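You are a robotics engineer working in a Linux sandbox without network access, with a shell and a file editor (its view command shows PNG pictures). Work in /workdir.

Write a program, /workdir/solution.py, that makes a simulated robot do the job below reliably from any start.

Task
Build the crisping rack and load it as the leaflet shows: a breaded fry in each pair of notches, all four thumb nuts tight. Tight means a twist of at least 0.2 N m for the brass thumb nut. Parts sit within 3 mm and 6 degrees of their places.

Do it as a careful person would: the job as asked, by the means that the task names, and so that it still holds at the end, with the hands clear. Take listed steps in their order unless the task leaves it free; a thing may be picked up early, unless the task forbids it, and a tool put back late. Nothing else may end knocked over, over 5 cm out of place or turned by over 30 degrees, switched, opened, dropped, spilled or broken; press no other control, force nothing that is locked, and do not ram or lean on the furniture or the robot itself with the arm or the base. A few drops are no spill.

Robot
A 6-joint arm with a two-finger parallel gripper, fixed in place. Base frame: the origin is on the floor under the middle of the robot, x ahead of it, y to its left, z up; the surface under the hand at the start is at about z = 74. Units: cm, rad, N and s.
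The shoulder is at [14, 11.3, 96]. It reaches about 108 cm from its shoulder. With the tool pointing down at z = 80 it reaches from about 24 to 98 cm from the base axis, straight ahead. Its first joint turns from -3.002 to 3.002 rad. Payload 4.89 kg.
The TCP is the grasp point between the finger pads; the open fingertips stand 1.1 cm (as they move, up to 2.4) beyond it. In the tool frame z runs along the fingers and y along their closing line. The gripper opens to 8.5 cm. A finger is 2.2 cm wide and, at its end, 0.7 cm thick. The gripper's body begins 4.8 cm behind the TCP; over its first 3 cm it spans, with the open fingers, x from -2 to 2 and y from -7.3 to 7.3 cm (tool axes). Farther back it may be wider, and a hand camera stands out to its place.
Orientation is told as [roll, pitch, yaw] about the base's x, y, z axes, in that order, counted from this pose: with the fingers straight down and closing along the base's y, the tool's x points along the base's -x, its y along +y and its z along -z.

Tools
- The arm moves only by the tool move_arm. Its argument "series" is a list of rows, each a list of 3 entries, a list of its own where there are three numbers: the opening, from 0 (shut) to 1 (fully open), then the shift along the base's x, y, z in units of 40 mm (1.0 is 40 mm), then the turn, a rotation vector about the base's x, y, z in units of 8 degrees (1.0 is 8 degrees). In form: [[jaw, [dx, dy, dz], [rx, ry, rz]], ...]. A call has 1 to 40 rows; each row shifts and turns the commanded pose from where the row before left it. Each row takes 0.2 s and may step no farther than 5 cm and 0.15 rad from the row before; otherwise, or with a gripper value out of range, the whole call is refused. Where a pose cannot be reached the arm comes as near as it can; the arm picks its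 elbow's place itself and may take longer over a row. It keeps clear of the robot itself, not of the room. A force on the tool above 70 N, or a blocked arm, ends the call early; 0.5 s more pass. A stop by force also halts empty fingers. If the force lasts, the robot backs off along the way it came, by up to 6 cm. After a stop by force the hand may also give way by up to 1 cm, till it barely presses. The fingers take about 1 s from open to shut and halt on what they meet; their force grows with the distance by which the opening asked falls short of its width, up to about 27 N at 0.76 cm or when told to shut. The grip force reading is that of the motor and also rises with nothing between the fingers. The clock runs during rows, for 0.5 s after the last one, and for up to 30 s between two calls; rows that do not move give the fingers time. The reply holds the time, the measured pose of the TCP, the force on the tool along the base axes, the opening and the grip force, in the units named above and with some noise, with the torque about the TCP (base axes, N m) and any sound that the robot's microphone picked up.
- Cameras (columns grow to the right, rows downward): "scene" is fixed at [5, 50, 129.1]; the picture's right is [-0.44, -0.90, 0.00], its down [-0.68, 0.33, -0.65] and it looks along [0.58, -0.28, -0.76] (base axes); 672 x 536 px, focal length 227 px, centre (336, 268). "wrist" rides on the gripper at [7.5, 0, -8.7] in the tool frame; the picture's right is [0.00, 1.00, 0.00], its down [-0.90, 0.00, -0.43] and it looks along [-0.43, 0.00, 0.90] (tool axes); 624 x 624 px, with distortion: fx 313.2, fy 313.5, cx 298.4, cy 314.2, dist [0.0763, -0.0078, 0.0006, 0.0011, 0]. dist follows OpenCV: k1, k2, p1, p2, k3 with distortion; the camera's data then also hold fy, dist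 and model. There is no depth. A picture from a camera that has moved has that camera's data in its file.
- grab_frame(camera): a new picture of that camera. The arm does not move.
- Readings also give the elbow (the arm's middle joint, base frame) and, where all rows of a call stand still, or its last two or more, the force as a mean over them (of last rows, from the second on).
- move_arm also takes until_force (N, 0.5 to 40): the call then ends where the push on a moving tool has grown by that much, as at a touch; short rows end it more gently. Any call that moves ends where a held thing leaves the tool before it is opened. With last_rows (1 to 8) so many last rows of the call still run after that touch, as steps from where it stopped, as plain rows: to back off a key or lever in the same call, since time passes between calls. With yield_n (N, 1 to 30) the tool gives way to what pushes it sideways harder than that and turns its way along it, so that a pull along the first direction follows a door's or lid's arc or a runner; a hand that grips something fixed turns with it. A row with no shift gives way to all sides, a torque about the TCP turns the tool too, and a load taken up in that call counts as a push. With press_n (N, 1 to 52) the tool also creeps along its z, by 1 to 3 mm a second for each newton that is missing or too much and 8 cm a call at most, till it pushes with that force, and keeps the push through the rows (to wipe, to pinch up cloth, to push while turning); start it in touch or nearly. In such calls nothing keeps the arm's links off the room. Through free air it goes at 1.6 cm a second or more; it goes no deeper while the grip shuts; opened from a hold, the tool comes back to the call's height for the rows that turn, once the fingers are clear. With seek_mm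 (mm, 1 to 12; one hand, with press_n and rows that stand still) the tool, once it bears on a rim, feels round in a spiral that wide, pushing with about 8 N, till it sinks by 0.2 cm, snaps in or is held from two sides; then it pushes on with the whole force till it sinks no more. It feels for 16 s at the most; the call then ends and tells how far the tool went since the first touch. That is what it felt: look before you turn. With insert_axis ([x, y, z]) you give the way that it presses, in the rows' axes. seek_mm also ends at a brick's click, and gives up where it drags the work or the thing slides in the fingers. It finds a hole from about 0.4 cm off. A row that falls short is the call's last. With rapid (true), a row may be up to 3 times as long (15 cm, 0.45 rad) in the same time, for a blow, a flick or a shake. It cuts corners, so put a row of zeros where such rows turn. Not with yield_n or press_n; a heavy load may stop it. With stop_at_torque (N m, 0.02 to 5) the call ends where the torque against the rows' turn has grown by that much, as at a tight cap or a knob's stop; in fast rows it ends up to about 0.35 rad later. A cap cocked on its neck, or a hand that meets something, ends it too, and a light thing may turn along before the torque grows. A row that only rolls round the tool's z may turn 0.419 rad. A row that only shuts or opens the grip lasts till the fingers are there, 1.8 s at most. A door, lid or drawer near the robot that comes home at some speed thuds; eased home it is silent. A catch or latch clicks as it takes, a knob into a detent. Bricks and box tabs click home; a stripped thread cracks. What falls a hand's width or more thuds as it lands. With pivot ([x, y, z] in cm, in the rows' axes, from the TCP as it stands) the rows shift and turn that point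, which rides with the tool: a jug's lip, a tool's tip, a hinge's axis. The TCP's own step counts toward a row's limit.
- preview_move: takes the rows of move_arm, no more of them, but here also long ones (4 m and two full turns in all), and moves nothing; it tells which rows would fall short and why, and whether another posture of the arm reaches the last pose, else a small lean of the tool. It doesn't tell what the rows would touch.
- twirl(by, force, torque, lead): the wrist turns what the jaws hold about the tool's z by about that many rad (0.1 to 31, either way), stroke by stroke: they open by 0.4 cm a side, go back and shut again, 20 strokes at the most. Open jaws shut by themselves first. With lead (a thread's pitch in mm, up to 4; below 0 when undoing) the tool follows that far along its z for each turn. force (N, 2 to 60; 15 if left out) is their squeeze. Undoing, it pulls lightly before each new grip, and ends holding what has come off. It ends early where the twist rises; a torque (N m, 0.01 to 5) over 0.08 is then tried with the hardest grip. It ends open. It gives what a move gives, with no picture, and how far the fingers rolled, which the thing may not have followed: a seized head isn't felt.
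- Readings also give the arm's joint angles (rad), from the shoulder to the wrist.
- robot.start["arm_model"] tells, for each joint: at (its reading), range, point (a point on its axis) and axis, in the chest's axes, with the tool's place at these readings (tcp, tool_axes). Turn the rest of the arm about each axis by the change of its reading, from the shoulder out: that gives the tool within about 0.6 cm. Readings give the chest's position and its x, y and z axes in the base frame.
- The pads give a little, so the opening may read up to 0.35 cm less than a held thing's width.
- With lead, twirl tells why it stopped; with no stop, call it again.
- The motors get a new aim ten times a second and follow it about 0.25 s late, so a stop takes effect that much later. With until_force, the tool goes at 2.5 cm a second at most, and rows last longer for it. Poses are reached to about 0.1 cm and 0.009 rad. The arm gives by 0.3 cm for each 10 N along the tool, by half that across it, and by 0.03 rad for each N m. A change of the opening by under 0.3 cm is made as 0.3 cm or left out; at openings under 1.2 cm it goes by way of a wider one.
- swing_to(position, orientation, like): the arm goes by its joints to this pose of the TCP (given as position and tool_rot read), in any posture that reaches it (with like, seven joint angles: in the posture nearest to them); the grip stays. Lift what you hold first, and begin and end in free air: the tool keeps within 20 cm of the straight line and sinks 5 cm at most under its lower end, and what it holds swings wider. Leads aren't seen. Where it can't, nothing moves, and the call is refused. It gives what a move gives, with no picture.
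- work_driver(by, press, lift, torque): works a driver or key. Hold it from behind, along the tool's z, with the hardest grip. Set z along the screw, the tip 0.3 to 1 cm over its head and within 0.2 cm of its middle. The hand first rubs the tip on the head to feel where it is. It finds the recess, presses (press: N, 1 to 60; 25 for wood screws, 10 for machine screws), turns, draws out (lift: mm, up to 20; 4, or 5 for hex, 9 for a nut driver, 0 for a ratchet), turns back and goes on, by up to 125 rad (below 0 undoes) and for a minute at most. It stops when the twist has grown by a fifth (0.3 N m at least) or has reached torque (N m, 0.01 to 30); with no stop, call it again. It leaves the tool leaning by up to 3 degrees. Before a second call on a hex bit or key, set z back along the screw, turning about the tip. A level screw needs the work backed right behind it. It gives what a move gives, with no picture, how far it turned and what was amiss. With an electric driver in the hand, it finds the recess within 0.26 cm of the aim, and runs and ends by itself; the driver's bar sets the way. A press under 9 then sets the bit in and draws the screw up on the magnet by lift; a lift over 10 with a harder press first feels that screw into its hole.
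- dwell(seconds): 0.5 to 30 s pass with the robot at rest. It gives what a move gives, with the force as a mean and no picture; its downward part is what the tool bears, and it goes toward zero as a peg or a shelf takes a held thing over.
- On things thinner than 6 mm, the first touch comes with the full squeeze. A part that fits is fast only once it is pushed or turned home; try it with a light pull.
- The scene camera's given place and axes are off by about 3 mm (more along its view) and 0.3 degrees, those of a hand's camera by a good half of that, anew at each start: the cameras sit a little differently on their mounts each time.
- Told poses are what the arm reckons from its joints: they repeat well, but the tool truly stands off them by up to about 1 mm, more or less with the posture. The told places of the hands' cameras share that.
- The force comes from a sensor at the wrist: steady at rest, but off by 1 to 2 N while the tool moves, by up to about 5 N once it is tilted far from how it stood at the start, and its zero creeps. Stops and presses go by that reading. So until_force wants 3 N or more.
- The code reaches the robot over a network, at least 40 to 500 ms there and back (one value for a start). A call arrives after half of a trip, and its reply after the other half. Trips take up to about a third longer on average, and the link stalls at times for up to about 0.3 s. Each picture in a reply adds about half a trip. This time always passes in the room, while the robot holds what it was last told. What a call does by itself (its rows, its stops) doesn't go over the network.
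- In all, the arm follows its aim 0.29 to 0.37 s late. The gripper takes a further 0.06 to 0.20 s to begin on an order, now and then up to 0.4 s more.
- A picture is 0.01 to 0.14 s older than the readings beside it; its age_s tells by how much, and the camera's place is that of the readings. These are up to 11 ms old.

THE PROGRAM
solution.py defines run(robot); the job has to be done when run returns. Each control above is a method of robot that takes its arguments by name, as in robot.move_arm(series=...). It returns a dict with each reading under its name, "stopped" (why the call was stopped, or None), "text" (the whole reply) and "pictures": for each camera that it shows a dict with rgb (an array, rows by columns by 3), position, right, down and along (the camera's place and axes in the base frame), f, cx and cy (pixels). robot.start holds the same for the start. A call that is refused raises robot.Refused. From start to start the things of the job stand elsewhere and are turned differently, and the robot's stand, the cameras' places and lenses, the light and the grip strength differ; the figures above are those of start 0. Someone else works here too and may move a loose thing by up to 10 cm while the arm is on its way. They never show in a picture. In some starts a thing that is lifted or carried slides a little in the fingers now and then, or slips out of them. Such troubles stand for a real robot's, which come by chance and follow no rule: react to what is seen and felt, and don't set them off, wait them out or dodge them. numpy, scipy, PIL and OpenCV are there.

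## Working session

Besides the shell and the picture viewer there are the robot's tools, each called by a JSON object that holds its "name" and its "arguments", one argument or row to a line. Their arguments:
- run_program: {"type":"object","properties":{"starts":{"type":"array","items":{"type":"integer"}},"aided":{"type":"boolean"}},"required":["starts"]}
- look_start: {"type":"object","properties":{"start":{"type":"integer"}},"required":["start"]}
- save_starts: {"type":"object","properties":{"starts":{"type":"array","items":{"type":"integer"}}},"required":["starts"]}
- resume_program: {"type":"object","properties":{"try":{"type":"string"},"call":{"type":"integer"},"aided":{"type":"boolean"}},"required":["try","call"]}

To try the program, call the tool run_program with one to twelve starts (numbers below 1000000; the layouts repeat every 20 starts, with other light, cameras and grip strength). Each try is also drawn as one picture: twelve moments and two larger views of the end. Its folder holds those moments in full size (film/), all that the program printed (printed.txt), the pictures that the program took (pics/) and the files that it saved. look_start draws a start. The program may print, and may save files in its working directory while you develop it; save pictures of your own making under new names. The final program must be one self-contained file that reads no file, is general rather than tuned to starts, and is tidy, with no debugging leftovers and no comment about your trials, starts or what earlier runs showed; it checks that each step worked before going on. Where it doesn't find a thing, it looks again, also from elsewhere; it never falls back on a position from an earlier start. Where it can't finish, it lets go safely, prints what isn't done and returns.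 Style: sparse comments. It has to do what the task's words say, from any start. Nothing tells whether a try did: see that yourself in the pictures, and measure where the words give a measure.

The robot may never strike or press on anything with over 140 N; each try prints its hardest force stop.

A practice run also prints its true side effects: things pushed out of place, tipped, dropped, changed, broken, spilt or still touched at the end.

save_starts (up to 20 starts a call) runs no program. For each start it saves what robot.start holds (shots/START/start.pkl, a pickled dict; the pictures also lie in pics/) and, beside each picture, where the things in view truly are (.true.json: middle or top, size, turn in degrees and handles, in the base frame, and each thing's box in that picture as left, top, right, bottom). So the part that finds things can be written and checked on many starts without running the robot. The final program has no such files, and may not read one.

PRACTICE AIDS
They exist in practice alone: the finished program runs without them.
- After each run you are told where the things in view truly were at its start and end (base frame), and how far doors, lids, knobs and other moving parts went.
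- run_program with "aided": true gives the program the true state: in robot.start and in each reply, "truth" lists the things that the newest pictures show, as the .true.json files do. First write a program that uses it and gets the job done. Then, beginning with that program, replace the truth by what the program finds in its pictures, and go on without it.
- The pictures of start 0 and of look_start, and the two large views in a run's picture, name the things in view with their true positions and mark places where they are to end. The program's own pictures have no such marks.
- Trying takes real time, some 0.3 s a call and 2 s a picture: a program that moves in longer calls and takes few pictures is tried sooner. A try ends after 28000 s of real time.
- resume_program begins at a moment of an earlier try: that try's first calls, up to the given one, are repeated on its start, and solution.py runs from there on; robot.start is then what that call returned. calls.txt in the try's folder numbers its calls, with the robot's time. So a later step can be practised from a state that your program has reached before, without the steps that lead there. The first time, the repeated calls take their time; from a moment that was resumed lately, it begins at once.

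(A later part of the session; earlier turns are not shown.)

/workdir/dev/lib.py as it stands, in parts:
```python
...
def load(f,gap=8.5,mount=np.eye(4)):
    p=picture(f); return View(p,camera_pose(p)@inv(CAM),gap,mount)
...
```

```bash
cd /workdir && cat dev/p2c_find.py dev/p3_arm.py dev/p9_dev.py dev/lib.py
```

```text
def blobs(mask, points, least, most):
    """The places that each connected patch of a plan covers, for areas in this range (cm2)."""
    cell = apart(points[0, 0], points[0, 1])
    count, labels, stats, _ = cv2.connectedComponentsWithStats(mask.astype(np.uint8))
    for k in range(1, count):
        x, y, w, h, area = stats[k]
        if least <= area * cell ** 2 <= most:
            yield points[y:y + h, x:x + w][labels[y:y + h, x:x + w] == k]


def oblong(points):
    """Middle, direction of the long side, length and width."""
    middle, (a, b), angle = cv2.minAreaRect(points[:, :2].astype(np.float32))
    return np.array(middle), np.radians(angle + 90 * (b > a)), max(a, b), min(a, b)


def ground(view, z, cell):
    """A plan of what lies below the hand camera; for the scene camera, of all that the arm reaches."""
    if view.tool is None:
        return view.plan((20, 0), z, 190, cell)
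    return view.plan(view.hit([view.centre - (0, 30)], z)[0], z, min(3.0 * (view.eye[2] - z), 110.0), cell)


def find_pan(view):
    """Looks for a blue oblong of the pan's size with no blue just round it."""
    cell = 0.5
    points, rgb, shown = ground(view, TABLE + 1.6, cell)
    blue = (shown * np.where(tint(rgb, BLUE) > 0.08, 1, -1)).astype(np.float32)
    grid = np.stack(np.meshgrid(*[np.arange(-37, 38) * cell] * 2, [0.0]), -1)[:, :, 0]
    guesses = []
    for yaw in np.arange(0, np.pi, 0.08):
        outside = (np.abs(apply(pose(yaw=-yaw), grid)[..., :2]) - (14.5, 8.5)).max(-1)
        band = np.where(np.abs(outside) < 1.2, -np.sign(outside), 0)
        score = cv2.filter2D(blue, -1, (band - band.mean()).astype(np.float32), borderType=cv2.BORDER_CONSTANT)
        best = np.unravel_index(score.argmax(), score.shape)
        guesses.append((score[best], at_height(pose(points[best], yaw), TABLE)))
    guesses.sort(key=lambda g: -g[0])
    fits = [fit([view], PAN, T, [1, 1, 0, 0, 0, 0.1], 1.2) for _, T in guesses[:6]]
    T, support, seen = max(fits, key=lambda f: f[1] * f[2])
    return T if support > 0.55 and support * seen > 0.42 else None


def holes(view, z):
    """Dark spots with a lighter ring round them."""
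    points, rgb, shown = ground(view, z, 0.1)
    light = cv2.GaussianBlur((rgb @ LIGHT).astype(np.float32), (0, 0), 1.0) + 10
    hoop = np.zeros((15, 15), np.uint8)
    cv2.circle(hoop, (7, 7), 7, 1)
    depth = cv2.erode(light, hoop) / light * cv2.erode(shown.astype(np.uint8), hoop)
    peaks = (depth > 1.2) & (depth == cv2.dilate(depth, np.ones((11, 11))))
    return points[peaks][np.argsort(-depth[peaks])[:40]]


def colour_at(view, T, points, cue):
    rgb = view.sample(view.project(apply(T, points)))
    return float(np.median(tint(rgb, cue))), float(np.median(rgb @ LIGHT))


def find_rails(view, floor):
    for a, b in itertools.combinations(holes(view, floor + 1.7), 2):
        if abs(apart(a, b) - 23) < 0.7:
            d = b - a
            guess = at_height(pose((a + b) / 2, np.arctan2(d[1], d[0])), floor + 0.9)
            T, support, seen = fit([view], RAIL, guess, FLAT, 0.25)
            if support > 0.72 and seen > 0.6:
                yield T, support


def find_nuts(view, floor):
    for p in holes(view, floor + 1.56):
        T, support, seen = fit([view], NUT, at_height(pose(p), floor + 0.78), FLAT * [1, 1, 0, 0, 0, 0], 0.25)
        yellow, light = colour_at(view, T, ring(1.2, 0.78), YELLOW)
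        if support > 0.8 and seen > 0.7 and (yellow > 0.08 or light > 200):
            yield T, support


def find_spacers(view, floor):
    points, rgb, shown = ground(view, floor + 2.0, 0.15)
    for patch in blobs(shown & (tint(rgb, RED) > 0.12) & (tint(rgb, RED) > 1.3 * tint(rgb, YELLOW)), points, 1.0, 18):
        middle = oblong(patch)[0]
        T, support, seen = fit([view], SPACER, pose([*middle, floor + 2.0]), FLAT * [1, 1, 0, 0, 0, 0], 0.5)
        if support > 0.68 and seen > 0.7:
            yield T, support


def find_fries(view, floor):
    points, rgb, shown = ground(view, floor + 0.95, 0.15)
    mask = cv2.morphologyEx((shown & (tint(rgb, YELLOW) > 0.06)).astype(np.uint8), cv2.MORPH_OPEN, np.ones((5, 5)))
    for patch in blobs(mask, points, 10, 55):
        middle, yaw, length, breadth = oblong(patch)
        if 9 < length < 14.5 and breadth < 4.5:
            T, support, seen = fit([view], FRY, pose([*middle, floor + 0.9], yaw), FLAT, 0.5)
            if support > 0.62 and seen > 0.8:
                yield T, support


def triangulate(views):
    """Places of the features that two of these views share."""
    sift, seen = cv2.SIFT_create(1500, contrastThreshold=0.025), []
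    for view in views:
        spots, marks = sift.detectAndCompute((view.rgb @ LIGHT).clip(0, 255).astype(np.uint8), view.free)
        if len(spots) > 2:
            seen.append((view.eye, view.rays([s.pt for s in spots]), marks))
    places = [np.zeros((0, 3))]
    for (a, rays_a, marks_a), (b, rays_b, marks_b) in itertools.combinations(seen, 2):
        matches = cv2.BFMatcher().knnMatch(marks_a, marks_b, 2)
        pairs = [(m.queryIdx, m.trainIdx) for m, other in matches if m.distance < 0.8 * other.distance]
        i, j = np.array(pairs, int).reshape(-1, 2).T
        u, w = rays_a[i], rays_b[j]
        n = np.cross(u, w)
        sine = np.linalg.norm(n, axis=1) + 1e-6
        s = (np.cross(b - a, w) * n).sum(1) / sine ** 2
        places.append((a + u * s[:, None])[(sine > 0.14) & (s > 8) & (np.abs(n @ (b - a)) < 0.003 * s * sine)])
    return np.concatenate(places)


class Leaflet:
    """The board that leans on the table, as a wedge. Its frame has x along its foot and y behind it."""
    WIDTH, HEIGHT = 42.0, 30.5

    def __init__(self, points):
        middle = points.mean(0)
        normal = np.linalg.svd(points - middle, full_matrices=False)[2][2]
        normal *= np.sign(normal[2])
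        self.front = unit(normal * [1, 1, 0])
        self.lean = np.arcsin(normal[2])
        foot = middle + (self.front * np.tan(self.lean) - UP) * (middle[2] - TABLE)
        self.frame = pose(foot, np.arctan2(self.front[0], -self.front[1]))
        along = apply(inv(self.frame), points)[:, 0]
        self.ends = min(along.min(), along.max() - self.WIDTH), max(along.max(), along.min() + self.WIDTH)
        top, depth = self.HEIGHT * np.cos(self.lean), self.HEIGHT * np.sin(self.lean)
        face = [(x, s * depth, s * top) for x in np.linspace(*self.ends, 40) for s in np.linspace(0, 1, 24)]
        sides = [(x, y, s * top) for x in self.ends for s in np.linspace(0, 1, 18) for y in np.arange(s * depth, depth + 8, 1.5)]
        self.points = apply(self.frame, face + sides)

    def hides(self, p):
        x, y, z = apply(inv(self.frame), p)
        return self.ends[0] + 3 < x < self.ends[1] - 3 and y > 0


def find_leaflet(views):
    points = triangulate(views)
    points = points[points[:, 2] > TABLE + 2]
    if len(points) < 40:
        return None
    trios = points[np.random.default_rng(0).integers(len(points), size=(400, 3))]
    normals = unit(np.cross(trios[:, 1] - trios[:, 0], trios[:, 2] - trios[:, 0]))
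    on = np.abs(((points - trios[:, :1]) * normals[:, None]).sum(-1)) < 0.3
    on &= (np.abs(np.abs(normals[:, 2:]) - 0.5) < 0.25)
    best = on[on.sum(1).argmax()]
    return Leaflet(points[best]) if best.sum() >= 30 else None


class Arm:
    """Turns poses into rows, and keeps track of the commanded pose."""

    def __init__(self, robot):
        self.robot = robot
        self.reply = robot.start
        model = robot.start["arm_model"]
        joints, axes = np.array(model["point"]), np.array(model["axis"])
        self.hub = joints[0] + robot.start["chest position"]
        self.side = abs((joints[5] - joints[0]) @ axes[1])
        flat = joints - np.outer(joints @ axes[1], axes[1])
        self.span = np.linalg.norm(flat[3] - flat[1]) + np.linalg.norm(flat[4] - flat[3])
        self.link = abs((joints[6] - joints[5]) @ axes[5])
        self.stem = abs((model["tcp"] - joints[5]) @ axes[6])
        self.opening = self.gap
        self.forget()

    @property
    def gap(self):
        return self.reply["finger_gap"]

    @property
    def measured(self):
        roll, pitch, yaw = self.reply["tool_rot"]
        T = pose(self.reply["position"], yaw, pitch, roll)
        T[:3, :3] = T[:3, :3] @ FINGERS_DOWN
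        return T

    @property
    def dropped(self):
        return "left the tool" in (self.reply["stopped"] or "")

    def forget(self):
        self.aim = self.measured
        self.agreed = 1

    def polar(self, p):
        d = np.asarray(p)[:2] - self.hub[:2]
        return np.hypot(*d), np.arctan2(d[1], d[0])

    def swing(self, T):
        """The first joint's angle at this pose, and the wrist's place."""
        wrist = T[:3, 3] - T[:3, 2] * self.stem
        r, azimuth = self.polar(wrist)
        return azimuth - np.arcsin(min(1.0, self.side / max(r, 1e-6))), wrist

    def roll(self, T):
        return wrap(yaw_of(T) - self.swing(T)[0])

    def joints(self, T):
        """Where the two middle joints of the wrist and the forearm's end are at this pose."""
        turn, wrist = self.swing(T)
        across = heading(turn + np.pi / 2)
        knuckle = wrist - self.link * unit(np.cross(T[:3, 2], across))
        return np.array([wrist, knuckle, knuckle - self.side * across])

    def slack(self, T):
        """How far inside its reach the arm is at this pose; below zero it is outside."""
        wrist, _, forearm = self.joints(T)
        return min(self.span - 1.5 - np.linalg.norm(forearm - self.hub), self.polar(T[:3, 3])[0] - 25.0,
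                   self.polar(wrist)[0] - 25.0, 20.0 * (2.95 - abs(self.roll(T))))

    def between(self, A, B, shares):
        """Poses on the straight way from A to B, turning the way that the last joint allows."""
        turn = self.roll(B) - self.roll(A) + wrap(self.swing(B)[0] - self.swing(A)[0])
        a, b = (pose(yaw=-yaw_of(T))[:3, :3] @ T[:3, :3] for T in (A, B))
        tilt = Rotation.from_matrix(b @ a.T).as_rotvec()
        way = []
        for s in shares:
            T = pose(A[:3, 3] + s * (B[:3, 3] - A[:3, 3]), yaw_of(A) + s * turn)
            T[:3, :3] = T[:3, :3] @ Rotation.from_rotvec(s * tilt).as_matrix() @ a
            way.append(T)
        return way, abs(turn) + np.linalg.norm(tilt)

    def leg(self, A, B, step):
        turn = self.between(A, B, [])[1]
        rows = max(np.linalg.norm(B[:3, 3] - A[:3, 3]) / step, turn / 0.13)
        if rows <= 2 or step < 1:
            n = max(1, int(np.ceil(rows)))
            return self.between(A, B, np.arange(1, n + 1) / n)[0]
        pace = np.array([0.4] + [1.0] * int(np.ceil(rows - 0.8)) + [0.4])
        return self.between(A, B, np.cumsum(pace) / pace.sum())[0]

    def series(self, start, way):
        rows = []
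        for A, B in zip([start] + way, way):
            turn = Rotation.from_matrix(B[:3, :3] @ A[:3, :3].T).as_rotvec()
            rows.append([min(1.0, self.opening / FULL_GAP), ((B[:3, 3] - A[:3, 3]) / 4).tolist(),
                         (turn / np.radians(8)).tolist()])
        return rows

    def move(self, *goals, step=4.0, opening=None, rest=0, **options):
        """Goes through the goals; tells whether it got to the last."""
        if opening is not None:
            self.opening = opening
        way = []
        for goal in goals:
            way += self.leg(way[-1] if way else self.aim, goal, step)
        way += [way[-1] if way else self.aim] * rest
        for k in range(0, len(way), 40):
            part = way[k:k + 40]
            start = self.aim
            self.reply = self.robot.move_arm(series=self.series(start, part), **options)
            miss = self.measured[:3, 3] - part[-1][:3, 3]
            twist = Rotation.from_matrix(self.measured[:3, :3] @ part[-1][:3, :3].T).as_rotvec()
            stopped = self.reply["stopped"]
            if stopped and "on the row's line" in stopped and len(goals) == 1:
                line = unit(part[-1][:3, 3] - start[:3, 3])
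                self.aim = shifted(part[-1], line * (miss @ line))
                return False
            if stopped or "short" in self.reply["text"] or np.linalg.norm(miss) > 0.8 or np.linalg.norm(twist) > 0.05:
                self.forget()
                return False
            self.aim = part[-1]
            if not options and np.linalg.norm(miss) < 0.3 and goals:
                # Readings scatter about the commanded pose, so their running mean tells it.
                self.agreed = min(self.agreed + 1, 8)
                self.aim = shifted(self.aim, miss / self.agreed)
                self.aim[:3, :3] = Rotation.from_rotvec(twist / self.agreed).as_matrix() @ self.aim[:3, :3]
        return True

    def grip(self, opening):
        self.move(opening=opening, rest=3)
        return self.gap


import time as _time, json as _json, traceback as _tb
_out = open('log.txt', 'w')
_depth = [0]
def _fmt(x):
    if isinstance(x, np.ndarray) and x.shape == (4, 4):
        e = Rotation.from_matrix(x[:3, :3] @ (FINGERS_DOWN if x[2, 2] < 0 else np.eye(3))).as_euler('xyz')
        return '<%.2f %.2f %.2f|%.3f %.3f %.3f>' % (*x[:3, 3], *e)
    if isinstance(x, Thing): return '%s%s' % (x.kind.name, _fmt(x.T))
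    if isinstance(x, Kind): return x.name
    if isinstance(x, View): return 'view'
    if isinstance(x, (float, np.floating)): return '%.2f' % x
    if isinstance(x, (list, tuple)): return '(' + ' '.join(_fmt(y) for y in x[:6]) + ')'
    if isinstance(x, np.ndarray): return np.array2string(x, precision=2, suppress_small=True)[:70]
    return str(x)[:60]
def _log(*a):
    _out.write(' ' * _depth[0] + ' '.join(str(x) for x in a) + '\n'); _out.flush()
def _wrap(cls, name, extra=None, enter=False):
    if not hasattr(cls, name): return
    f = getattr(cls, name)
    def g(self, *a, **k):
        if enter: _log('>', name, *map(_fmt, a))
        _depth[0] += enter
        try: r = f(self, *a, **k)
        finally: _depth[0] -= enter
        _log('<' if enter else '=', name, *([] if enter else map(_fmt, a)), *([k] if k else []), '->', _fmt(r), extra(self) if extra else '')
        return r
    setattr(cls, name, g)
class _Robot:
    def __init__(self, robot): self.r = robot; self.n = 0; self.start = robot.start; self.Refused = robot.Refused; self.pic = 0
    def __getattr__(self, name):
        def call(**k):
            self.n += 1
            r = getattr(self.r, name)(**k)
            if name == 'grab_frame': _log('#%d' % self.n, 'picture', k['camera'])
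            elif 'position' in r:
                o = {a: b for a, b in k.items() if a != 'series'}
                notes = [l for l in r['text'].split('\n') if not l.startswith(('time', 'position', 'tool_rot', 'ft_force', 'torque', 'finger_gap', 'grip_force', 'joint', 'elbow', 'chest', 'mean'))]
                _log('#%d' % self.n, name, len(k.get('series', [])), o or '', 't', r['time'], r['position'], r['tool_rot'], 'F', r['ft_force'], 'gap', r['finger_gap'], r['grip_force'], ' | '.join(notes)[:330])
            return r
        return call
_fit = fit
_last = [None]
def fit(*a):
    r = _fit(*a); _last[0] = r
    return r
_sup = lambda j: 'sup %.2f seen %.2f' % _last[0][1:]
for _n in ('fill', 'pick', 'place', 'survey', 'search', 'spot_pan', 'thread_on', 'put_down', 'line_up', 'tighten', 'inspect', 'recover', 'stand_up', 'look_over'): _wrap(Job, _n, enter=True)
_wrap(Job, 'see_held', lambda j: _sup(j) + ' held ' + _fmt(j.held))
_wrap(Job, 'follow_pan', _sup); _wrap(Job, 'seated', _sup); _wrap(Job, 'lower'); _wrap(Job, 'choose')
_take = Job.take_stock
def _t(self, *a, **k):
    r = _take(self, *a, **k); _log('stock', len(r), 'of', ''.join(sorted(t.kind.name[0] for t in self.loose))); return r
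Job.take_stock = _t
_survey = Job.survey
def _s(self):
    _survey(self); _log('mount', _fmt(self.mount), 'pan', _fmt(self.pan), 'leaflet', self.leaflet and _fmt(self.leaflet.frame))
    import pickle; pickle.dump((self.mount, self.pan, self.camera), open('cal.pkl', 'wb'))
    for t in self.loose: _log('  ', _fmt(t), t.sightings)
Job.survey = _s
_run = run
def run(robot):
    t = _time.time()
    try: _run(_Robot(robot))
    except Exception: _log(_tb.format_exc()); print(_tb.format_exc()[-600:])
    _log('real', _time.time() - t)
import glob, json, pickle, sys, time, os
import numpy as np, cv2
np.set_printoptions(precision=3,suppress=True,linewidth=170)
for _f in sorted(glob.glob('/workdir/dev/p[12]*.py')): exec(compile(open(_f).read(),_f,'exec'))
def picture(f):
    d=json.load(open(f.replace('.png','.json'))); d['rgb']=cv2.imread(f)[:,:,::-1].copy(); return d
def files(run): return sorted(glob.glob(f'/workdir/runs/{run}/pics/*_wrist.png'),key=lambda f:int(f.split('/')[-1].split('_')[0]))
_s=pickle.load(open('/workdir/shots/0/start.pkl','rb'))
_T=pose(_s['position'],*_s['tool_rot'][::-1]); _T[:3,:3]=_T[:3,:3]@FINGERS_DOWN
CAM=inv(_T)@camera_pose(_s['pictures']['wrist'])
def load(f,gap=8.5,mount=np.eye(4)):
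    p=picture(f); return View(p,camera_pose(p)@inv(CAM),gap,mount)
def truth(run): return json.load(open(f'/workdir/runs/{run}/truth.json'))
def true_pan(run):
    t=[t for t in truth(run) if t['name']=='drip pan'][0]; return pose(t['centre'][:2]+[74.0],np.radians(t['yaw']))
def canvas(v,k=2): return cv2.resize(v.rgb.clip(0,255).astype(np.uint8)[:,:,::-1],None,fx=k,fy=k,interpolation=cv2.INTER_CUBIC)
def dots(im,px,k=2,c=(0,255,0),r=1):
    for p in np.reshape(px,(-1,2)):
        if np.all(np.abs(p)<5000): cv2.circle(im,tuple(int(round(((q+.5)*k-.5)*8)) for q in p),r*8,c,-1,cv2.LINE_AA,3)
def draw(im,v,outlines,T,k=2,c=(0,255,0),r=1):
    for o in outlines:
        P=o.trace(v,T)[0]
        if len(P): dots(im,v.project(apply(T,P)),k,c,r)
def sheet(ims,cols,f='/workdir/dev/a.jpg'):
    ims=list(ims)
    while len(ims)%cols: ims.append(ims[0]*0)
    cv2.imwrite(f,np.vstack([np.hstack(ims[i:i+cols]) for i in range(0,len(ims),cols)]),[1,92])
SURVEYS=[f'008_start{s}' for s in (7,8,11,13,18,19,4,12)]
def survey(run):
    V=[load(f) for f in files(run)[1:]]
    M,pan,ok=calibrate(V,true_pan(run)); return V,M,pan,ok
def true_things(run,name):
    return [pose(t['centre'],np.radians(t['yaw']+(90 if 'fry' in name else 0))) for t in truth(run) if t['name']==name]
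```

```bash
cd /workdir && wc -l runs/009_start4/log.txt && grep -v '^ *#' runs/009_start4/log.txt | tail -n 70 | cut -c1-170; ls runs/009_start4; cat runs/009_start4/printed.txt
```

```text
745 runs/009_start4/log.txt
  stock 1 of fffftt
  = lower <15.13 33.04 76.77|0.000 0.000 0.785> 4.00 -> 0.00 
  = see_held view (0.30 0.20 0 0 0 0) -> True sup 0.94 seen 0.72 held <-0.11 0.05 2.01|-0.003 -0.002 0.000>
 < pick -> True 
 > place <11.50 -3.60 10.58|0.000 0.000 0.000>
  > line_up <11.50 -3.60 10.58|0.000 0.000 0.000> 4.71
   = see_held view (0.30 0.10 0.10 0.01 0.05 0) -> True sup 0.96 seen 0.72 held <-0.10 0.05 2.00|-0.002 0.013 -0.000>
   = follow_pan view -> <47.75 27.59 74.02|0.000 0.000 2.420> sup 0.78 seen 0.66
  < line_up -> <41.44 37.76 86.60|-0.002 -0.013 0.850> 
  > thread_on <11.50 -3.60 10.58|0.000 0.000 0.000> <41.44 37.76 86.60|-0.002 -0.013 0.850> False
   = lower <41.44 37.76 86.90|-0.002 -0.013 0.850> 8.00 -> 0.00 
  < thread_on -> True 
  > tighten
  < tighten -> True 
 < place -> True 
 = follow_pan view -> <47.75 27.55 73.97|0.000 0.000 2.421> sup 0.74 seen 0.60
 = seated view thumb nut <11.50 -3.60 10.58|0.000 0.000 0.000> -> (<41.48 37.88 84.59|0.000 0.000 2.421> 0.06) sup 0.99 seen 1.00
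< fill -> <11.50 -3.60 10.58|0.000 0.000 0.000> 
> fill thumb nut (<11.50 3.60 10.58|0.000 0.000 0.000>)
 = choose thumb nut (<11.50 3.60 10.58|0.000 0.000 0.000>) -> (thumb nut<41.99 4.98 74.78|0.000 0.000 0.000> <11.50 3.60 10.58|0.000 0.000 0.000>) 
 > pick thumb nut<41.99 4.98 74.78|0.000 0.000 0.000> <11.50 3.60 10.58|0.000 0.000 0.000>
  stock 1 of fffft
  = lower <41.99 4.96 76.77|0.000 0.000 -0.262> 4.00 -> 0.00 
  = see_held view (0.30 0.20 0 0 0 0) -> True sup 0.93 seen 0.75 held <-0.11 0.05 2.07|0.001 0.001 -0.000>
 < pick -> True 
 > place <11.50 3.60 10.58|0.000 0.000 0.000>
  > line_up <11.50 3.60 10.58|0.000 0.000 0.000> 4.71
   = see_held view (0.30 0.10 0.10 0.01 0.05 0) -> True sup 0.96 seen 0.72 held <-0.10 0.04 2.07|0.001 0.011 0.000>
   = follow_pan view -> <47.74 27.53 74.01|0.000 0.000 2.421> sup 0.88 seen 0.52
  < line_up -> <36.67 32.29 86.66|0.001 -0.011 0.851> 
  > thread_on <11.50 3.60 10.58|0.000 0.000 0.000> <36.67 32.29 86.66|0.001 -0.011 0.851> False
   = lower <36.67 32.29 86.96|0.001 -0.011 0.851> 8.00 -> 0.00 
  < thread_on -> True 
  > tighten
  < tighten -> True 
 < place -> True 
 = follow_pan view -> <47.77 27.54 73.63|0.000 0.000 2.423> sup 0.85 seen 0.67
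 = seated view thumb nut <11.50 3.60 10.58|0.000 0.000 0.000> -> (<36.76 32.45 84.59|0.000 0.000 2.423> 0.39) sup 0.99 seen 1.00
 = choose thumb nut (<11.50 3.60 10.58|0.000 0.000 0.000>) -> (thumb nut<36.76 32.45 84.59|0.000 0.000 2.423> <11.50 3.60 10.58|0.000 0.000 0.000>) 
 > pick thumb nut<36.76 32.45 84.59|0.000 0.000 2.423> <11.50 3.60 10.58|0.000 0.000 0.000>
  stock 0 of fffft
  = lower <36.74 32.39 86.58|0.000 0.000 -0.524> 4.00 -> 0.00 
  = see_held view (0.30 0.20 0 0 0 0) -> True sup 1.00 seen 0.78 held <-0.06 0.05 2.04|-0.001 0.000 0.000>
 < pick -> True 
 > place <11.50 3.60 10.58|0.000 0.000 0.000>
  > line_up <11.50 3.60 10.58|0.000 0.000 0.000> 4.71
  < line_up -> None 
 < place -> False 
 > search thumb nut
  stock 0 of ffff
  stock 0 of ffff
  stock 0 of ffff
  stock 0 of ffff
  stock 1 of ffff
  stock 1 of ffff
  stock 4 of ffff
  stock 0 of ffff
  stock 0 of ffff
  stock 0 of ffff
  stock 0 of ffff
  stock 1 of ffff
  stock 1 of ffff
  stock 0 of ffff
  stock 0 of ffff
  stock 0 of ffff
  stock 0 of ffff
  stock 4 of ffff
  stock 1 of ffff
  stock 0 of ffff
real 2268.7687253952026
cal.pkl
calls.txt
film
film.png
log.txt
pics
printed.txt
solution.py
done: lower rails
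done: lower fries
done: spacers
done: upper rails
stopped: no loose thumb nut is to be seen
```

```bash
cd /workdir && tail -n 3 runs/009_start4/calls.txt | cut -c1-200; ls runs/009_start4/pics | wc -l; grep -n 'twirl' runs/009_start4/log.txt | cut -c1-420; grep -n -A8 'line_up <11.50 3.60 10.58' runs/009_start4/log.txt | tail -n 10 | cut -c1-330; ls -la --time-style=full-iso runs/008_start11 runs/008_start12 runs/009_start4 | grep -E 'solution|printed|film.png'
```

```text
340 1452.9 s grab_frame
341 1456.7 s move_arm
342 1457.2 s grab_frame
210
515:   #224 twirl 0 {'by': 25.0, 'force': 15.0, 'torque': 0.3, 'lead': 1.0} t 555.6 [58.69, 22.67, 87.05] [0.007, 0.023, -2.459] F [-0.3, 0.1, 0.6] gap 4.12 0.1 fingers rolled: 19.024 | strokes: 7
516:   #225 twirl 0 {'by': 25.0, 'force': 15.0, 'torque': 0.3, 'lead': 1.0} t 619.4 [58.66, 22.66, 86.95] [0.024, 0.023, -2.45] F [-0.5, -0.2, 0.3] gap 4.12 0.0 fingers rolled: 15.708 | strokes: 6
517:   #226 twirl 0 {'by': 25.0, 'force': 15.0, 'torque': 0.3, 'lead': 1.0} t 654.7 [58.74, 22.69, 86.89] [-0.003, -0.037, 0.029] F [-0.4, 0.2, 0.0] gap 4.12 0.1 fingers rolled: 3.491 | strokes: 4 | stopped: the twist at the wrist rose to the torque asked for
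554:   #242 twirl 0 {'by': 25.0, 'force': 15.0, 'torque': 0.3, 'lead': 1.0} t 749.8 [53.97, 17.26, 86.94] [-0.002, 0.007, -2.639] F [-0.5, 0.0, 0.4] gap 3.92 0.1 fingers rolled: 19.199 | strokes: 7
555:   #243 twirl 0 {'by': 25.0, 'force': 15.0, 'torque': 0.3, 'lead': 1.0} t 815.1 [54.0, 17.26, 86.78] [0.0, 0.009, -2.629] F [-0.6, 0.3, 0.0] gap 3.92 0.1 fingers rolled: 15.708 | strokes: 6
556:   #244 twirl 0 {'by': 25.0, 'force': 15.0, 'torque': 0.3, 'lead': 1.0} t 882.4 [53.93, 17.25, 86.74] [-0.005, 0.016, -2.911] F [-0.1, 0.0, -0.1] gap 3.96 0.1 fingers rolled: 12.584 | strokes: 7
557:   #245 twirl 0 {'by': 25.0, 'force': 15.0, 'torque': 0.3, 'lead': 1.0} t 942.6 [53.96, 17.26, 86.78] [0.014, -0.004, -0.38] F [-0.2, -0.3, 0.2] gap 4.04 0.0 fingers rolled: 5.969 | strokes: 7 | stopped: the twist at the wrist rose to the torque asked for
618:   #272 twirl 0 {'by': 25.0, 'force': 15.0, 'torque': 0.3, 'lead': 1.0} t 1058.0 [41.49, 37.86, 86.96] [0.007, 0.002, -2.117] F [-0.4, -0.5, 0.1] gap 4.0 0.2 fingers rolled: 18.675 | strokes: 7
619:   #273 twirl 0 {'by': 25.0, 'force': 15.0, 'torque': 0.3, 'lead': 1.0} t 1122.3 [41.45, 37.83, 86.78] [-0.002, -0.009, -2.113] F [-0.3, -0.5, 0.2] gap 3.92 0.0 fingers rolled: 15.708 | strokes: 6
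620:   #274 twirl 0 {'by': 25.0, 'force': 15.0, 'torque': 0.3, 'lead': 1.0} t 1157.5 [41.46, 37.84, 86.75] [-0.003, 0.0, 0.409] F [-0.3, -0.3, 0.1] gap 3.92 0.1 fingers rolled: 3.491 | strokes: 4 | stopped: the twist at the wrist rose to the torque asked for
657:   #290 twirl 0 {'by': 25.0, 'force': 15.0, 'torque': 0.3, 'lead': 1.0} t 1251.5 [36.72, 32.38, 87.05] [0.005, 0.005, -2.107] F [-0.4, -0.5, 0.2] gap 3.92 0.1 fingers rolled: 18.675 | strokes: 7
658:   #291 twirl 0 {'by': 25.0, 'force': 15.0, 'torque': 0.3, 'lead': 1.0} t 1315.6 [36.7, 32.36, 86.8] [-0.002, -0.007, -2.106] F [-0.4, -0.2, 0.1] gap 3.92 0.0 fingers rolled: 15.708 | strokes: 6
659:   #292 twirl 0 {'by': 25.0, 'force': 15.0, 'torque': 0.3, 'lead': 1.0} t 1351.0 [36.75, 32.41, 86.81] [-0.007, 0.007, 0.319] F [-0.3, -0.1, 0.3] gap 3.92 0.0 fingers rolled: 3.491 | strokes: 4 | stopped: the twist at the wrist rose to the torque asked for
--
680:  > line_up <11.50 3.60 10.58|0.000 0.000 0.000> 4.71
681-   #302 move_arm 2  t 1367.0 [36.75, 32.4, 89.4] [0.002, 0.0, -0.52] F [-0.4, -0.4, -0.1] gap 0.0 20.3 stopped in row 2: the held thing left the tool; the commanded pose is now the measured one
682-  < line_up -> None 
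683- < place -> False 
684- > search thumb nut
685-  #303 move_arm 13  t 1370.7 [38.77, 34.6, 99.94] [0.0, 0.0, 0.812] F [-0.7, -0.4, -0.2] gap 0.0 20.0 
686-  #304 picture wrist
687-  stock 0 of ffff
688-  #305 move_arm 21  t 1377.2 [36.76, 32.3, 103.95] [-0.002, 0.002, -3.072] F [-0.2, -0.3, 0.0] gap 0.0 20.4 
-rw-r--r--  1 agent agent 868932 1970-01-01 00:00:00.000000000 +0000 film.png
-rw-r--r--  1 agent agent   1355 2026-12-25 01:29:25.275243202 +0000 printed.txt
-rw-r--r--  1 agent agent   7995 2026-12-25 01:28:41.679274948 +0000 solution.py
-rw-r--r--  1 agent agent 1120182 1970-01-01 00:00:00.000000000 +0000 film.png
-rw-r--r--  1 agent agent    1321 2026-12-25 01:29:56.611244171 +0000 printed.txt
-rw-r--r--  1 agent agent    7995 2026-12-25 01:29:14.974291824 +0000 solution.py
-rw-r--r--  1 agent agent 1155290 1970-01-01 00:00:00.000000000 +0000 film.png
-rw-r--r--  1 agent agent     110 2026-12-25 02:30:52.179357197 +0000 printed.txt
-rw-r--r--  1 agent agent   51098 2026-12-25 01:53:02.268012116 +0000 solution.py
```

```bash
cd /workdir && grep -E 'see_held|follow_pan|seated|= lower|< thread_on|< place' runs/009_start4/log.txt | sed -e 's/view//' -e 's/(0.30[^)]*)//' | cut -c1-130 | head -n 110
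```

```text
  = lower <21.81 45.76 76.72|0.000 0.000 2.211> 4.00 -> 0.00 
  = see_held   -> True sup 0.74 seen 0.48 held <0.01 0.04 1.77|0.004 -0.000 -0.003>
   = see_held   -> True sup 0.64 seen 0.48 held <-0.02 0.04 1.82|0.004 -0.012 -0.000>
   = follow_pan  -> <47.81 27.56 74.00|0.000 0.000 2.422> sup 0.93 seen 0.57
   = lower <50.15 30.23 78.77|0.004 0.012 -0.720> 8.00 -> 0.00 
  < thread_on -> True 
 < place -> True 
 = follow_pan  -> <47.76 27.58 73.99|0.000 0.000 2.422> sup 0.93 seen 0.61
 = seated  rail <0.00 -3.60 3.10|0.000 0.000 0.000> -> (<50.16 30.37 77.06|-0.000 0.000 2.422> 0.10) sup 0.84 seen 1.00
  = lower <31.08 64.95 76.72|0.000 0.000 1.472> 4.00 -> 0.00 
  = see_held   -> True sup 0.33 seen 0.46 held <0.44 0.04 2.07|0.003 0.004 0.000>
   = see_held   -> True sup 0.67 seen 0.45 held <0.45 0.04 2.04|0.003 0.011 0.000>
   = follow_pan  -> <47.82 27.50 74.02|0.000 0.000 2.422> sup 0.94 seen 0.56
   = lower <45.74 24.48 79.02|0.003 -0.011 -0.720> 8.00 -> 8.85 
  < thread_on -> False 
   = see_held   -> True sup 0.65 seen 0.45 held <0.44 0.04 2.05|0.003 0.018 -0.000>
   = follow_pan  -> <47.84 27.51 74.01|0.000 0.000 2.422> sup 0.94 seen 0.56
   = lower <45.75 24.50 79.03|0.003 -0.018 -0.720> 8.00 -> 8.80 
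   = lower <45.19 24.96 79.03|0.031 -0.150 -0.721> 8.00 -> 0.00 
  < thread_on -> True 
 < place -> True 
 = follow_pan  -> <47.74 27.61 74.01|0.000 0.000 2.421> sup 0.94 seen 0.61
 = seated  rail <0.00 3.60 3.10|0.000 0.000 0.000> -> (<45.41 24.89 77.06|0.000 0.003 2.426> 0.07) sup 0.84 seen 0.93
  = lower <66.60 7.78 77.17|0.000 0.000 0.860> 4.00 -> 0.00 
  = see_held   -> True sup 0.97 seen 0.78 held <-0.06 0.08 1.81|-0.000 0.005 -0.006>
   = see_held   -> True sup 0.98 seen 0.79 held <-0.12 0.05 2.23|0.000 -0.082 -0.003>
   = follow_pan  -> <47.75 27.63 73.99|0.000 0.000 2.423> sup 0.90 seen 0.81
  = lower <52.79 23.29 80.12|-0.000 0.082 0.849> 4.00 -> 0.00 
 < place -> True 
 = follow_pan  -> <47.76 27.62 73.98|0.000 0.000 2.422> sup 0.94 seen 0.82
 = seated  fry <-6.60 0.00 3.90|0.000 0.000 1.571> -> (<52.58 23.15 77.88|-0.000 0.077 -2.291> 0.19) sup 0.98 seen 1.00
  = lower <70.62 4.47 77.17|0.000 0.000 0.931> 4.00 -> 0.00 
  = see_held   -> True sup 0.98 seen 0.78 held <-0.03 0.08 1.90|0.000 0.004 -0.006>
   = see_held   -> True sup 1.00 seen 0.81 held <-0.09 0.05 2.50|-0.001 -0.063 -0.005>
   = follow_pan  -> <47.75 27.63 73.99|0.000 0.000 2.422> sup 0.93 seen 0.90
  = lower <49.48 26.20 80.39|-0.001 0.063 0.846> 4.00 -> 0.00 
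 < place -> True 
 = follow_pan  -> <47.75 27.60 73.98|0.000 0.000 2.422> sup 0.96 seen 0.89
 = seated  fry <-2.20 0.00 3.90|0.000 0.000 1.571> -> (<49.29 26.04 77.88|-0.000 0.080 -2.295> 0.15) sup 0.97 seen 1.00
  = lower <74.64 1.15 77.17|0.000 0.000 0.846> 4.00 -> 0.00 
  = see_held   -> True sup 0.98 seen 0.78 held <-0.05 0.07 1.95|0.001 -0.002 -0.006>
   = see_held   -> True sup 1.00 seen 0.81 held <-0.08 0.04 2.34|0.001 -0.096 -0.001>
   = follow_pan  -> <47.75 27.60 73.98|0.000 0.000 2.422> sup 0.92 seen 0.90
  = lower <46.22 29.13 80.22|0.001 0.096 0.851> 4.00 -> 0.00 
 < place -> True 
 = follow_pan  -> <47.73 27.62 73.99|0.000 0.000 2.422> sup 0.95 seen 0.88
 = seated  fry <2.20 0.00 3.90|0.000 0.000 1.571> -> (<45.93 28.98 77.89|-0.000 0.070 -2.297> 0.18) sup 0.98 seen 1.00
  = lower <58.04 -2.53 77.17|0.000 0.000 0.912> 4.00 -> 0.00 
  = see_held   -> True sup 1.00 seen 0.78 held <-0.00 0.08 1.97|-0.001 -0.002 -0.000>
   = see_held   -> True sup 1.00 seen 0.81 held <-0.06 0.04 2.41|0.000 -0.086 -0.001>
   = follow_pan  -> <47.76 27.60 73.96|0.000 0.000 2.422> sup 0.90 seen 0.76
  = lower <42.92 32.03 80.27|-0.000 0.086 0.851> 4.00 -> 0.00 
 < place -> True 
 = follow_pan  -> <47.74 27.59 73.98|0.000 0.000 2.422> sup 0.96 seen 0.75
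 = seated  fry <6.60 0.00 3.90|0.000 0.000 1.571> -> (<42.67 31.85 77.88|-0.000 0.070 -2.290> 0.13) sup 0.97 seen 1.00
  = lower <27.69 29.59 77.82|0.000 0.000 0.524> 4.00 -> 0.00 
  = see_held   -> True sup 0.89 seen 0.60 held <-0.04 0.03 1.93|0.000 0.003 0.000>
   = see_held   -> True sup 0.88 seen 0.63 held <-0.01 0.05 1.88|-0.000 -0.001 0.000>
   = follow_pan  -> <47.75 27.62 73.98|0.000 0.000 2.422> sup 0.97 seen 0.73
   = lower <58.81 22.71 81.71|-0.000 0.001 0.851> 8.00 -> 0.00 
  < thread_on -> True 
 < place -> True 
 = follow_pan  -> <47.76 27.61 73.98|0.000 0.000 2.422> sup 0.98 seen 0.68
 = seated  spacer <-11.50 -3.60 6.00|0.000 0.000 0.000> -> (<58.79 22.67 80.12|0.000 0.000 2.422> 0.16) sup 0.71 seen 1.00
  = lower <34.66 51.39 77.82|0.000 0.000 0.785> 4.00 -> 0.00 
  = see_held   -> True sup 0.85 seen 0.58 held <-0.01 0.04 1.85|0.001 0.001 -0.000>
   = see_held   -> True sup 0.91 seen 0.55 held <0.02 0.04 1.81|0.000 0.001 0.000>
   = follow_pan  -> <47.76 27.61 73.98|0.000 0.000 2.421> sup 0.88 seen 0.69
   = lower <54.08 17.31 81.64|0.000 -0.001 0.851> 8.00 -> 0.00 
  < thread_on -> True 
 < place -> True 
 = follow_pan  -> <47.76 27.59 73.95|0.000 0.000 2.421> sup 0.92 seen 0.58
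 = seated  spacer <-11.50 3.60 6.00|0.000 0.000 0.000> -> (<54.03 17.33 80.11|0.000 0.000 2.421> 0.16) sup 0.72 seen 1.00
  = lower <8.81 40.02 77.82|0.000 0.000 1.833> 4.00 -> 0.00 
  = see_held   -> True sup 0.86 seen 0.58 held <0.01 0.04 1.78|0.003 -0.000 -0.000>
   = see_held   -> True sup 0.88 seen 0.55 held <0.03 0.04 1.74|0.003 -0.005 -0.000>
   = follow_pan  -> <47.75 27.59 74.00|0.000 0.000 2.423> sup 0.97 seen 0.68
   = lower <41.53 37.86 81.59|0.003 0.005 0.852> 8.00 -> 0.00 
  < thread_on -> True 
 < place -> True 
 = follow_pan  -> <47.74 27.59 73.99|0.000 0.000 2.423> sup 0.99 seen 0.64
 = seated  spacer <11.50 -3.60 6.00|0.000 0.000 0.000> -> (<41.46 37.84 80.04|0.000 0.000 2.423> 0.06) sup 0.73 seen 1.00
  = lower <13.20 37.80 77.82|0.000 0.000 1.309> 4.00 -> 0.00 
  = see_held   -> True sup 0.83 seen 0.60 held <-0.09 0.06 1.91|0.004 0.004 -0.000>
   = see_held   -> True sup 0.92 seen 0.55 held <-0.05 0.04 1.86|0.005 0.001 -0.000>
   = follow_pan  -> <47.75 27.59 74.00|0.000 0.000 2.424> sup 0.91 seen 0.61
   = lower <36.72 32.37 81.71|0.005 -0.001 0.853> 8.00 -> 0.00 
  < thread_on -> True 
 < place -> True 
 = follow_pan  -> <47.76 27.58 73.99|0.000 0.000 2.422> sup 0.95 seen 0.51
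 = seated  spacer <11.50 3.60 6.00|0.000 0.000 0.000> -> (<36.73 32.44 80.03|0.000 0.000 2.422> 0.04) sup 0.76 seen 1.00
  = lower <25.87 51.34 76.72|0.000 0.000 2.332> 4.00 -> 0.00 
  = see_held   -> True sup 0.72 seen 0.48 held <-0.06 0.04 1.84|0.002 0.002 -0.003>
   = see_held   -> True sup 0.65 seen 0.48 held <-0.09 0.04 1.86|0.002 -0.006 -0.000>
   = follow_pan  -> <47.80 27.53 74.06|0.000 0.000 2.422> sup 0.94 seen 0.57
   = lower <50.08 30.26 84.67|0.002 0.006 -0.720> 8.00 -> 0.00 
  < thread_on -> True 
 < place -> True 
 = follow_pan  -> <47.78 27.57 74.02|0.000 0.000 2.422> sup 0.94 seen 0.59
 = seated  rail <0.00 -3.60 8.90|0.000 0.000 0.000> -> (<50.18 30.32 82.88|0.000 0.003 2.423> 0.07) sup 0.82 seen 0.91
  = lower <16.12 41.81 76.72|0.000 0.000 2.312> 4.00 -> 0.00 
  = see_held   -> True sup 0.69 seen 0.48 held <0.09 0.04 1.86|-0.000 0.003 0.001>
 < place -> False 
  = lower <16.18 41.90 76.72|0.000 0.000 2.311> 4.00 -> 0.00 
  = see_held   -> True sup 0.77 seen 0.48 held <-0.11 0.04 1.85|0.005 -0.004 -0.003>
   = see_held   -> True sup 0.69 seen 0.48 held <-0.13 0.04 2.12|0.005 -0.009 -0.001>
   = follow_pan  -> <47.79 27.57 74.02|0.000 0.000 2.422> sup 0.60 seen 0.73
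   = lower <45.29 24.89 84.89|0.005 0.009 -0.720> 8.00 -> 0.00 
  < thread_on -> True 
 < place -> True 
```

```bash
cd /workdir && for d in runs/008*; do echo $d $(stat -c %y $d/solution.py | cut -c12-19) $(stat -c %y $d/printed.txt | cut -c12-19) $(tail -n1 $d/calls.txt); done; python3 - <<'E'
import os,glob
fs=sorted(glob.glob('/workdir/runs/009_start4/pics/*.png'),key=os.path.getmtime)
t0=os.path.getmtime('/workdir/runs/009_start4/solution.py')
print([(os.path.basename(f)[:3],int(os.path.getmtime(f)-t0)) for f in fs[::4]])
E
awk '{print}' runs/009_start4/calls.txt | awk 'NR%20==0' | tr '\n' ';'; grep -n -B3 -A12 'place -> False' runs/009_start4/log.txt | head -n 40 | cut -c1-260
```

```text
runs/008_start11 01:28:41 01:29:25 19 33.2 s grab_frame
runs/008_start12 01:29:14 01:29:56 19 37.7 s grab_frame
runs/008_start13 01:29:11 01:29:50 19 35.2 s grab_frame
runs/008_start18 01:29:11 01:29:52 19 36.1 s grab_frame
runs/008_start19 01:28:42 01:29:24 19 33.1 s grab_frame
runs/008_start4 01:29:10 01:29:51 19 41.9 s grab_frame
runs/008_start7 01:28:44 01:29:30 19 42.0 s grab_frame
runs/008_start8 01:28:42 01:29:27 19 37.2 s grab_frame
[('001', -1798163582), ('215', -1798163582), ('328', -1798163582), ('231', -1798163582), ('253', -1798163582), ('364', -1798163582), ('143', -1798163582), ('077', -1798163582), ('385', -1798163582), ('376', -1798163582), ('360', -1798163582), ('084', -1798163582), ('096', -1798163582), ('008', -1798163582), ('105', -1798163582), ('000', -1798163582), ('019', -1798163582), ('169', -1798163582), ('056', -1798163582), ('003', -1798163582), ('094', -1798163582), ('021', -1798163582), ('166', -1798163582), ('211', -1798163582), ('011', -1798163582), ('315', -1798163582), ('332', -1798163582)]
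20 53.1 s move_arm;40 100.0 s move_arm;60 147.2 s grab_frame;80 188.3 s move_arm;100 226.5 s grab_frame;120 266.2 s grab_frame;140 312.1 s move_arm;160 354.4 s grab_frame;180 396.4 s move_arm;200 441.4 s move_arm;220 484.1 s grab_frame;240 680.2 s move_arm;260 969.5 s grab_frame;280 1168.7 s move_arm;300 1364.9 s move_arm;320 1410.0 s grab_frame;340 1452.9 s grab_frame;445-  > line_up <0.00 3.60 8.90|0.000 0.000 0.000> 3.14
446-   #194 move_arm 8  t 429.0 [16.09, 41.92, 85.57] [-0.002, -0.002, 2.316] F [-0.6, 0.2, -0.4] gap 0.0 20.0 stopped in row 6: the held thing left the tool; the commanded pose is now the measured one
447-  < line_up -> None 
448: < place -> False 
449- > search rail
450-  #195 move_arm 2  t 430.6 [16.08, 41.91, 88.89] [-0.002, -0.002, 2.316] F [-0.3, 0.2, -0.1] gap 0.0 20.1 
451-  #196 move_arm 10  t 433.7 [16.74, 44.81, 100.01] [0.0, -0.002, 1.337] F [-0.5, -0.2, -0.4] gap 0.0 20.3 
452-  #197 picture wrist
453-  stock 2 of ffffrtttt
454- < search -> None 
455- = choose rail (<0.00 3.60 8.90|0.000 0.000 0.000>) -> (rail<16.17 41.90 74.90|0.000 0.000 -0.831> <0.00 3.60 8.90|0.000 0.000 0.000>) 
456- > pick rail<16.17 41.90 74.90|0.000 0.000 -0.831> <0.00 3.60 8.90|0.000 0.000 0.000>
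457-  #198 move_arm 10  t 438.0 [16.13, 41.86, 88.91] [-0.002, -0.004, 2.309] F [-0.7, 0.2, 0.1] gap 2.88 0.1 
458-  #199 picture wrist
459-  stock 2 of ffffrtttt
460-  #200 move_arm 7  t 441.4 [16.17, 41.85, 79.22] [0.0, -0.004, 2.309] F [-0.2, 0.0, 0.5] gap 2.88 0.0 
--
580-  > line_up <11.50 -3.60 10.58|0.000 0.000 0.000> 4.71
581-   #255 move_arm 8  t 960.0 [41.79, 4.8, 83.73] [-0.002, 0.002, -0.26] F [-0.1, -0.5, 0.1] gap 0.0 20.6 stopped in row 5: the held thing left the tool; the commanded pose is now the measured one
582-  < line_up -> None 
583: < place -> False 
584- > search thumb nut
585-  #256 move_arm 4  t 961.9 [41.76, 4.79, 88.9] [-0.002, 0.002, -0.26] F [-0.2, 0.3, 0.0] gap 0.0 19.9 
586-  #257 move_arm 6  t 964.2 [44.73, 5.24, 100.06] [0.0, 0.0, 0.131] F [-0.2, -0.2, 0.3] gap 0.0 20.6 
587-  #258 picture wrist
588-  stock 2 of fffftt
589- < search -> None 
590- = choose thumb nut (<11.50 -3.60 10.58|0.000 0.000 0.000> <11.50 3.60 10.58|0.000 0.000 0.000>) -> (thumb nut<15.08 32.99 74.78|0.000 0.000 0.000> <11.50 -3.60 10.58|0.000 0.000 0.000>) 
591- > pick thumb nut<15.08 32.99 74.78|0.000 0.000 0.000> <11.50 -3.60 10.58|0.000 0.000 0.000>
592-  #259 move_arm 15  t 969.0 [20.91, 27.54, 91.07] [-0.002, -0.004, 0.653] F [-0.1, -0.4, 0.4] gap 4.32 0.0 out of reach, approached as far as the arm can: row 11 (row 11: the arm would meet the robot's body; short by 0.4 cm and 0.0 rad)
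593-  #260 picture wrist
594-  stock 1 of fffftt
595-  #261 move_arm 5  t 971.3 [20.91, 27.53, 91.08] [0.0, -0.004, 0.653] F [-0.2, -0.5, 0.4] gap 4.32 0.0 out of reach, approached as far as the arm can: row 1 (row 1: the arm would meet the robot's body; short by 1.2 cm and 0.017 rad)
--
680-  > line_up <11.50 3.60 10.58|0.000 0.000 0.000> 4.71
681-   #302 move_arm 2  t 1367.0 [36.75, 32.4, 89.4] [0.002, 0.0, -0.52] F [-0.4, -0.4, -0.1] gap 0.0 20.3 stopped in row 2: the held thing left the tool; the commanded pose is now the measured one
682-  < line_up -> None 
683: < place -> False 
684- > search thumb nut
685-  #303 move_arm 13  t 1370.7 [38.77, 34.6, 99.94] [0.0, 0.0, 0.812] F [-0.7, -0.4, -0.2] gap 0.0 20.0 
```

```bash
cd /workdir && sed -n '570,580p;591,616p' runs/009_start4/log.txt | cut -c1-250; python3 -c "
import pickle,numpy as np
for k in (0,4):
  s=pickle.load(open('shots/%d/start.pkl'%k,'rb')); print(np.round(s['arm_model']['point'],1).tolist(), s['chest position'], s['arm_model']['range'])"
```

```text
  #250 picture wrist
  stock 1 of fffftt
  #251 move_arm 7  t 953.2 [41.77, 4.8, 78.99] [-0.002, 0.004, -0.26] F [-0.4, -0.4, 0.9] gap 4.32 0.0 
  #252 move_arm 5 {'until_force': 4.0} t 955.3 [41.8, 4.79, 76.79] [-0.002, 0.004, -0.26] F [-0.2, -0.1, 0.7] gap 4.32 0.0 
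  = lower <41.80 4.76 76.77|0.000 0.000 -0.262> 4.00 -> 0.00 
  #253 move_arm 3  t 957.4 [41.8, 4.79, 76.8] [-0.002, 0.004, -0.26] F [-0.2, -0.2, 0.8] gap 2.68 25.4 
  #254 picture wrist
  = see_held view (0.30 0.20 0 0 0 0) -> True sup 0.98 seen 0.76 held <-0.12 0.05 2.01|-0.001 -0.002 0.000>
 < pick -> True 
 > place <11.50 -3.60 10.58|0.000 0.000 0.000>
  > line_up <11.50 -3.60 10.58|0.000 0.000 0.000> 4.71
 > pick thumb nut<15.08 32.99 74.78|0.000 0.000 0.000> <11.50 -3.60 10.58|0.000 0.000 0.000>
  #259 move_arm 15  t 969.0 [20.91, 27.54, 91.07] [-0.002, -0.004, 0.653] F [-0.1, -0.4, 0.4] gap 4.32 0.0 out of reach, approached as far as the arm can: row 11 (row 11: the arm would meet the robot's body; short by 0.4 cm and 0.0 rad)
  #260 picture wrist
  stock 1 of fffftt
  #261 move_arm 5  t 971.3 [20.91, 27.53, 91.08] [0.0, -0.004, 0.653] F [-0.2, -0.5, 0.4] gap 4.32 0.0 out of reach, approached as far as the arm can: row 1 (row 1: the arm would meet the robot's body; short by 1.2 cm and 0.017 rad)
  #262 move_arm 9  t 974.2 [15.13, 33.02, 78.96] [0.002, 0.0, 0.787] F [0.0, 0.1, 0.6] gap 4.32 0.0 
  #263 move_arm 5 {'until_force': 4.0} t 976.3 [15.12, 32.99, 76.77] [0.002, 0.0, 0.787] F [-0.1, -0.3, 0.7] gap 4.32 0.1 
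  = lower <15.13 33.04 76.77|0.000 0.000 0.785> 4.00 -> 0.00 
  #264 move_arm 3  t 978.4 [15.13, 33.0, 76.76] [-0.004, 0.004, 0.789] F [0.1, -0.2, 0.4] gap 2.64 25.0 
  #265 picture wrist
  = see_held view (0.30 0.20 0 0 0 0) -> True sup 0.94 seen 0.72 held <-0.11 0.05 2.01|-0.003 -0.002 0.000>
 < pick -> True 
 > place <11.50 -3.60 10.58|0.000 0.000 0.000>
  > line_up <11.50 -3.60 10.58|0.000 0.000 0.000> 4.71
   #266 move_arm 8  t 981.8 [15.11, 33.02, 89.34] [-0.004, 0.004, 0.789] F [-0.1, -0.3, -0.4] gap 2.64 24.6 
   #267 move_arm 10  t 985.0 [41.51, 37.73, 89.28] [-0.002, 0.003, 0.845] F [-0.8, -0.7, 0.0] gap 2.64 24.6 
   #268 picture wrist
   = see_held view (0.30 0.10 0.10 0.01 0.05 0) -> True sup 0.96 seen 0.72 held <-0.10 0.05 2.00|-0.002 0.013 -0.000>
   = follow_pan view -> <47.75 27.59 74.02|0.000 0.000 2.420> sup 0.78 seen 0.66
  < line_up -> <41.44 37.76 86.60|-0.002 -0.013 0.850> 
  > thread_on <11.50 -3.60 10.58|0.000 0.000 0.000> <41.44 37.76 86.60|-0.002 -0.013 0.850> False
   #269 move_arm 2  t 987.1 [41.47, 37.71, 88.66] [0.0, -0.008, 0.853] F [-0.1, 0.2, 0.2] gap 2.64 25.2 
   #270 move_arm 4 {'until_force': 8.0} t 989.2 [41.46, 37.82, 87.14] [0.0, -0.011, 0.855] F [-0.5, -0.2, 0.9] gap 2.59 24.3 stopped in row 4: the force on the tool changed by as much as was asked; the commanded pose now lies on the row's line, as fa
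   #271 move_arm 1 {'until_force': 8.0} t 990.5 [41.46, 37.81, 87.14] [0.002, -0.012, 0.855] F [-1.9, 2.0, 5.2] gap 2.59 24.8 
   = lower <41.44 37.76 86.90|-0.002 -0.013 0.850> 8.00 -> 0.00 
  < thread_on -> True 
[[6.0, 0.0, 0.0], [14.0, 11.3, 0.0], [14.0, 11.3, 0.0], [13.9, -4.7, 41.5], [45.0, -26.8, 32.3], [52.4, -16.4, 32.3], [60.5, -22.2, 22.3]] [-0.0, 0.01, 95.99] [[-2.96706, 2.96706], [-1.65806, 1.95477], [0.0, 0.0], [0.03491, 2.86234], [-1.15192, 4.76475], [-2.96706, 2.96706], [-3.05433, 3.05433]]
[[6.0, 0.0, 0.0], [1.8, 13.2, 0.0], [1.8, 13.2, 0.0], [10.8, 2.3, 42.2], [46.9, 13.7, 31.9], [43.1, 25.8, 31.9], [52.6, 28.8, 21.9]] [-0.01, -0.0, 96.0] [[-2.96706, 2.96706], [-1.65806, 1.95477], [0.0, 0.0], [0.03491, 2.86234], [-1.15192, 4.76475], [-2.96706, 2.96706], [-3.05433, 3.05433]]
```

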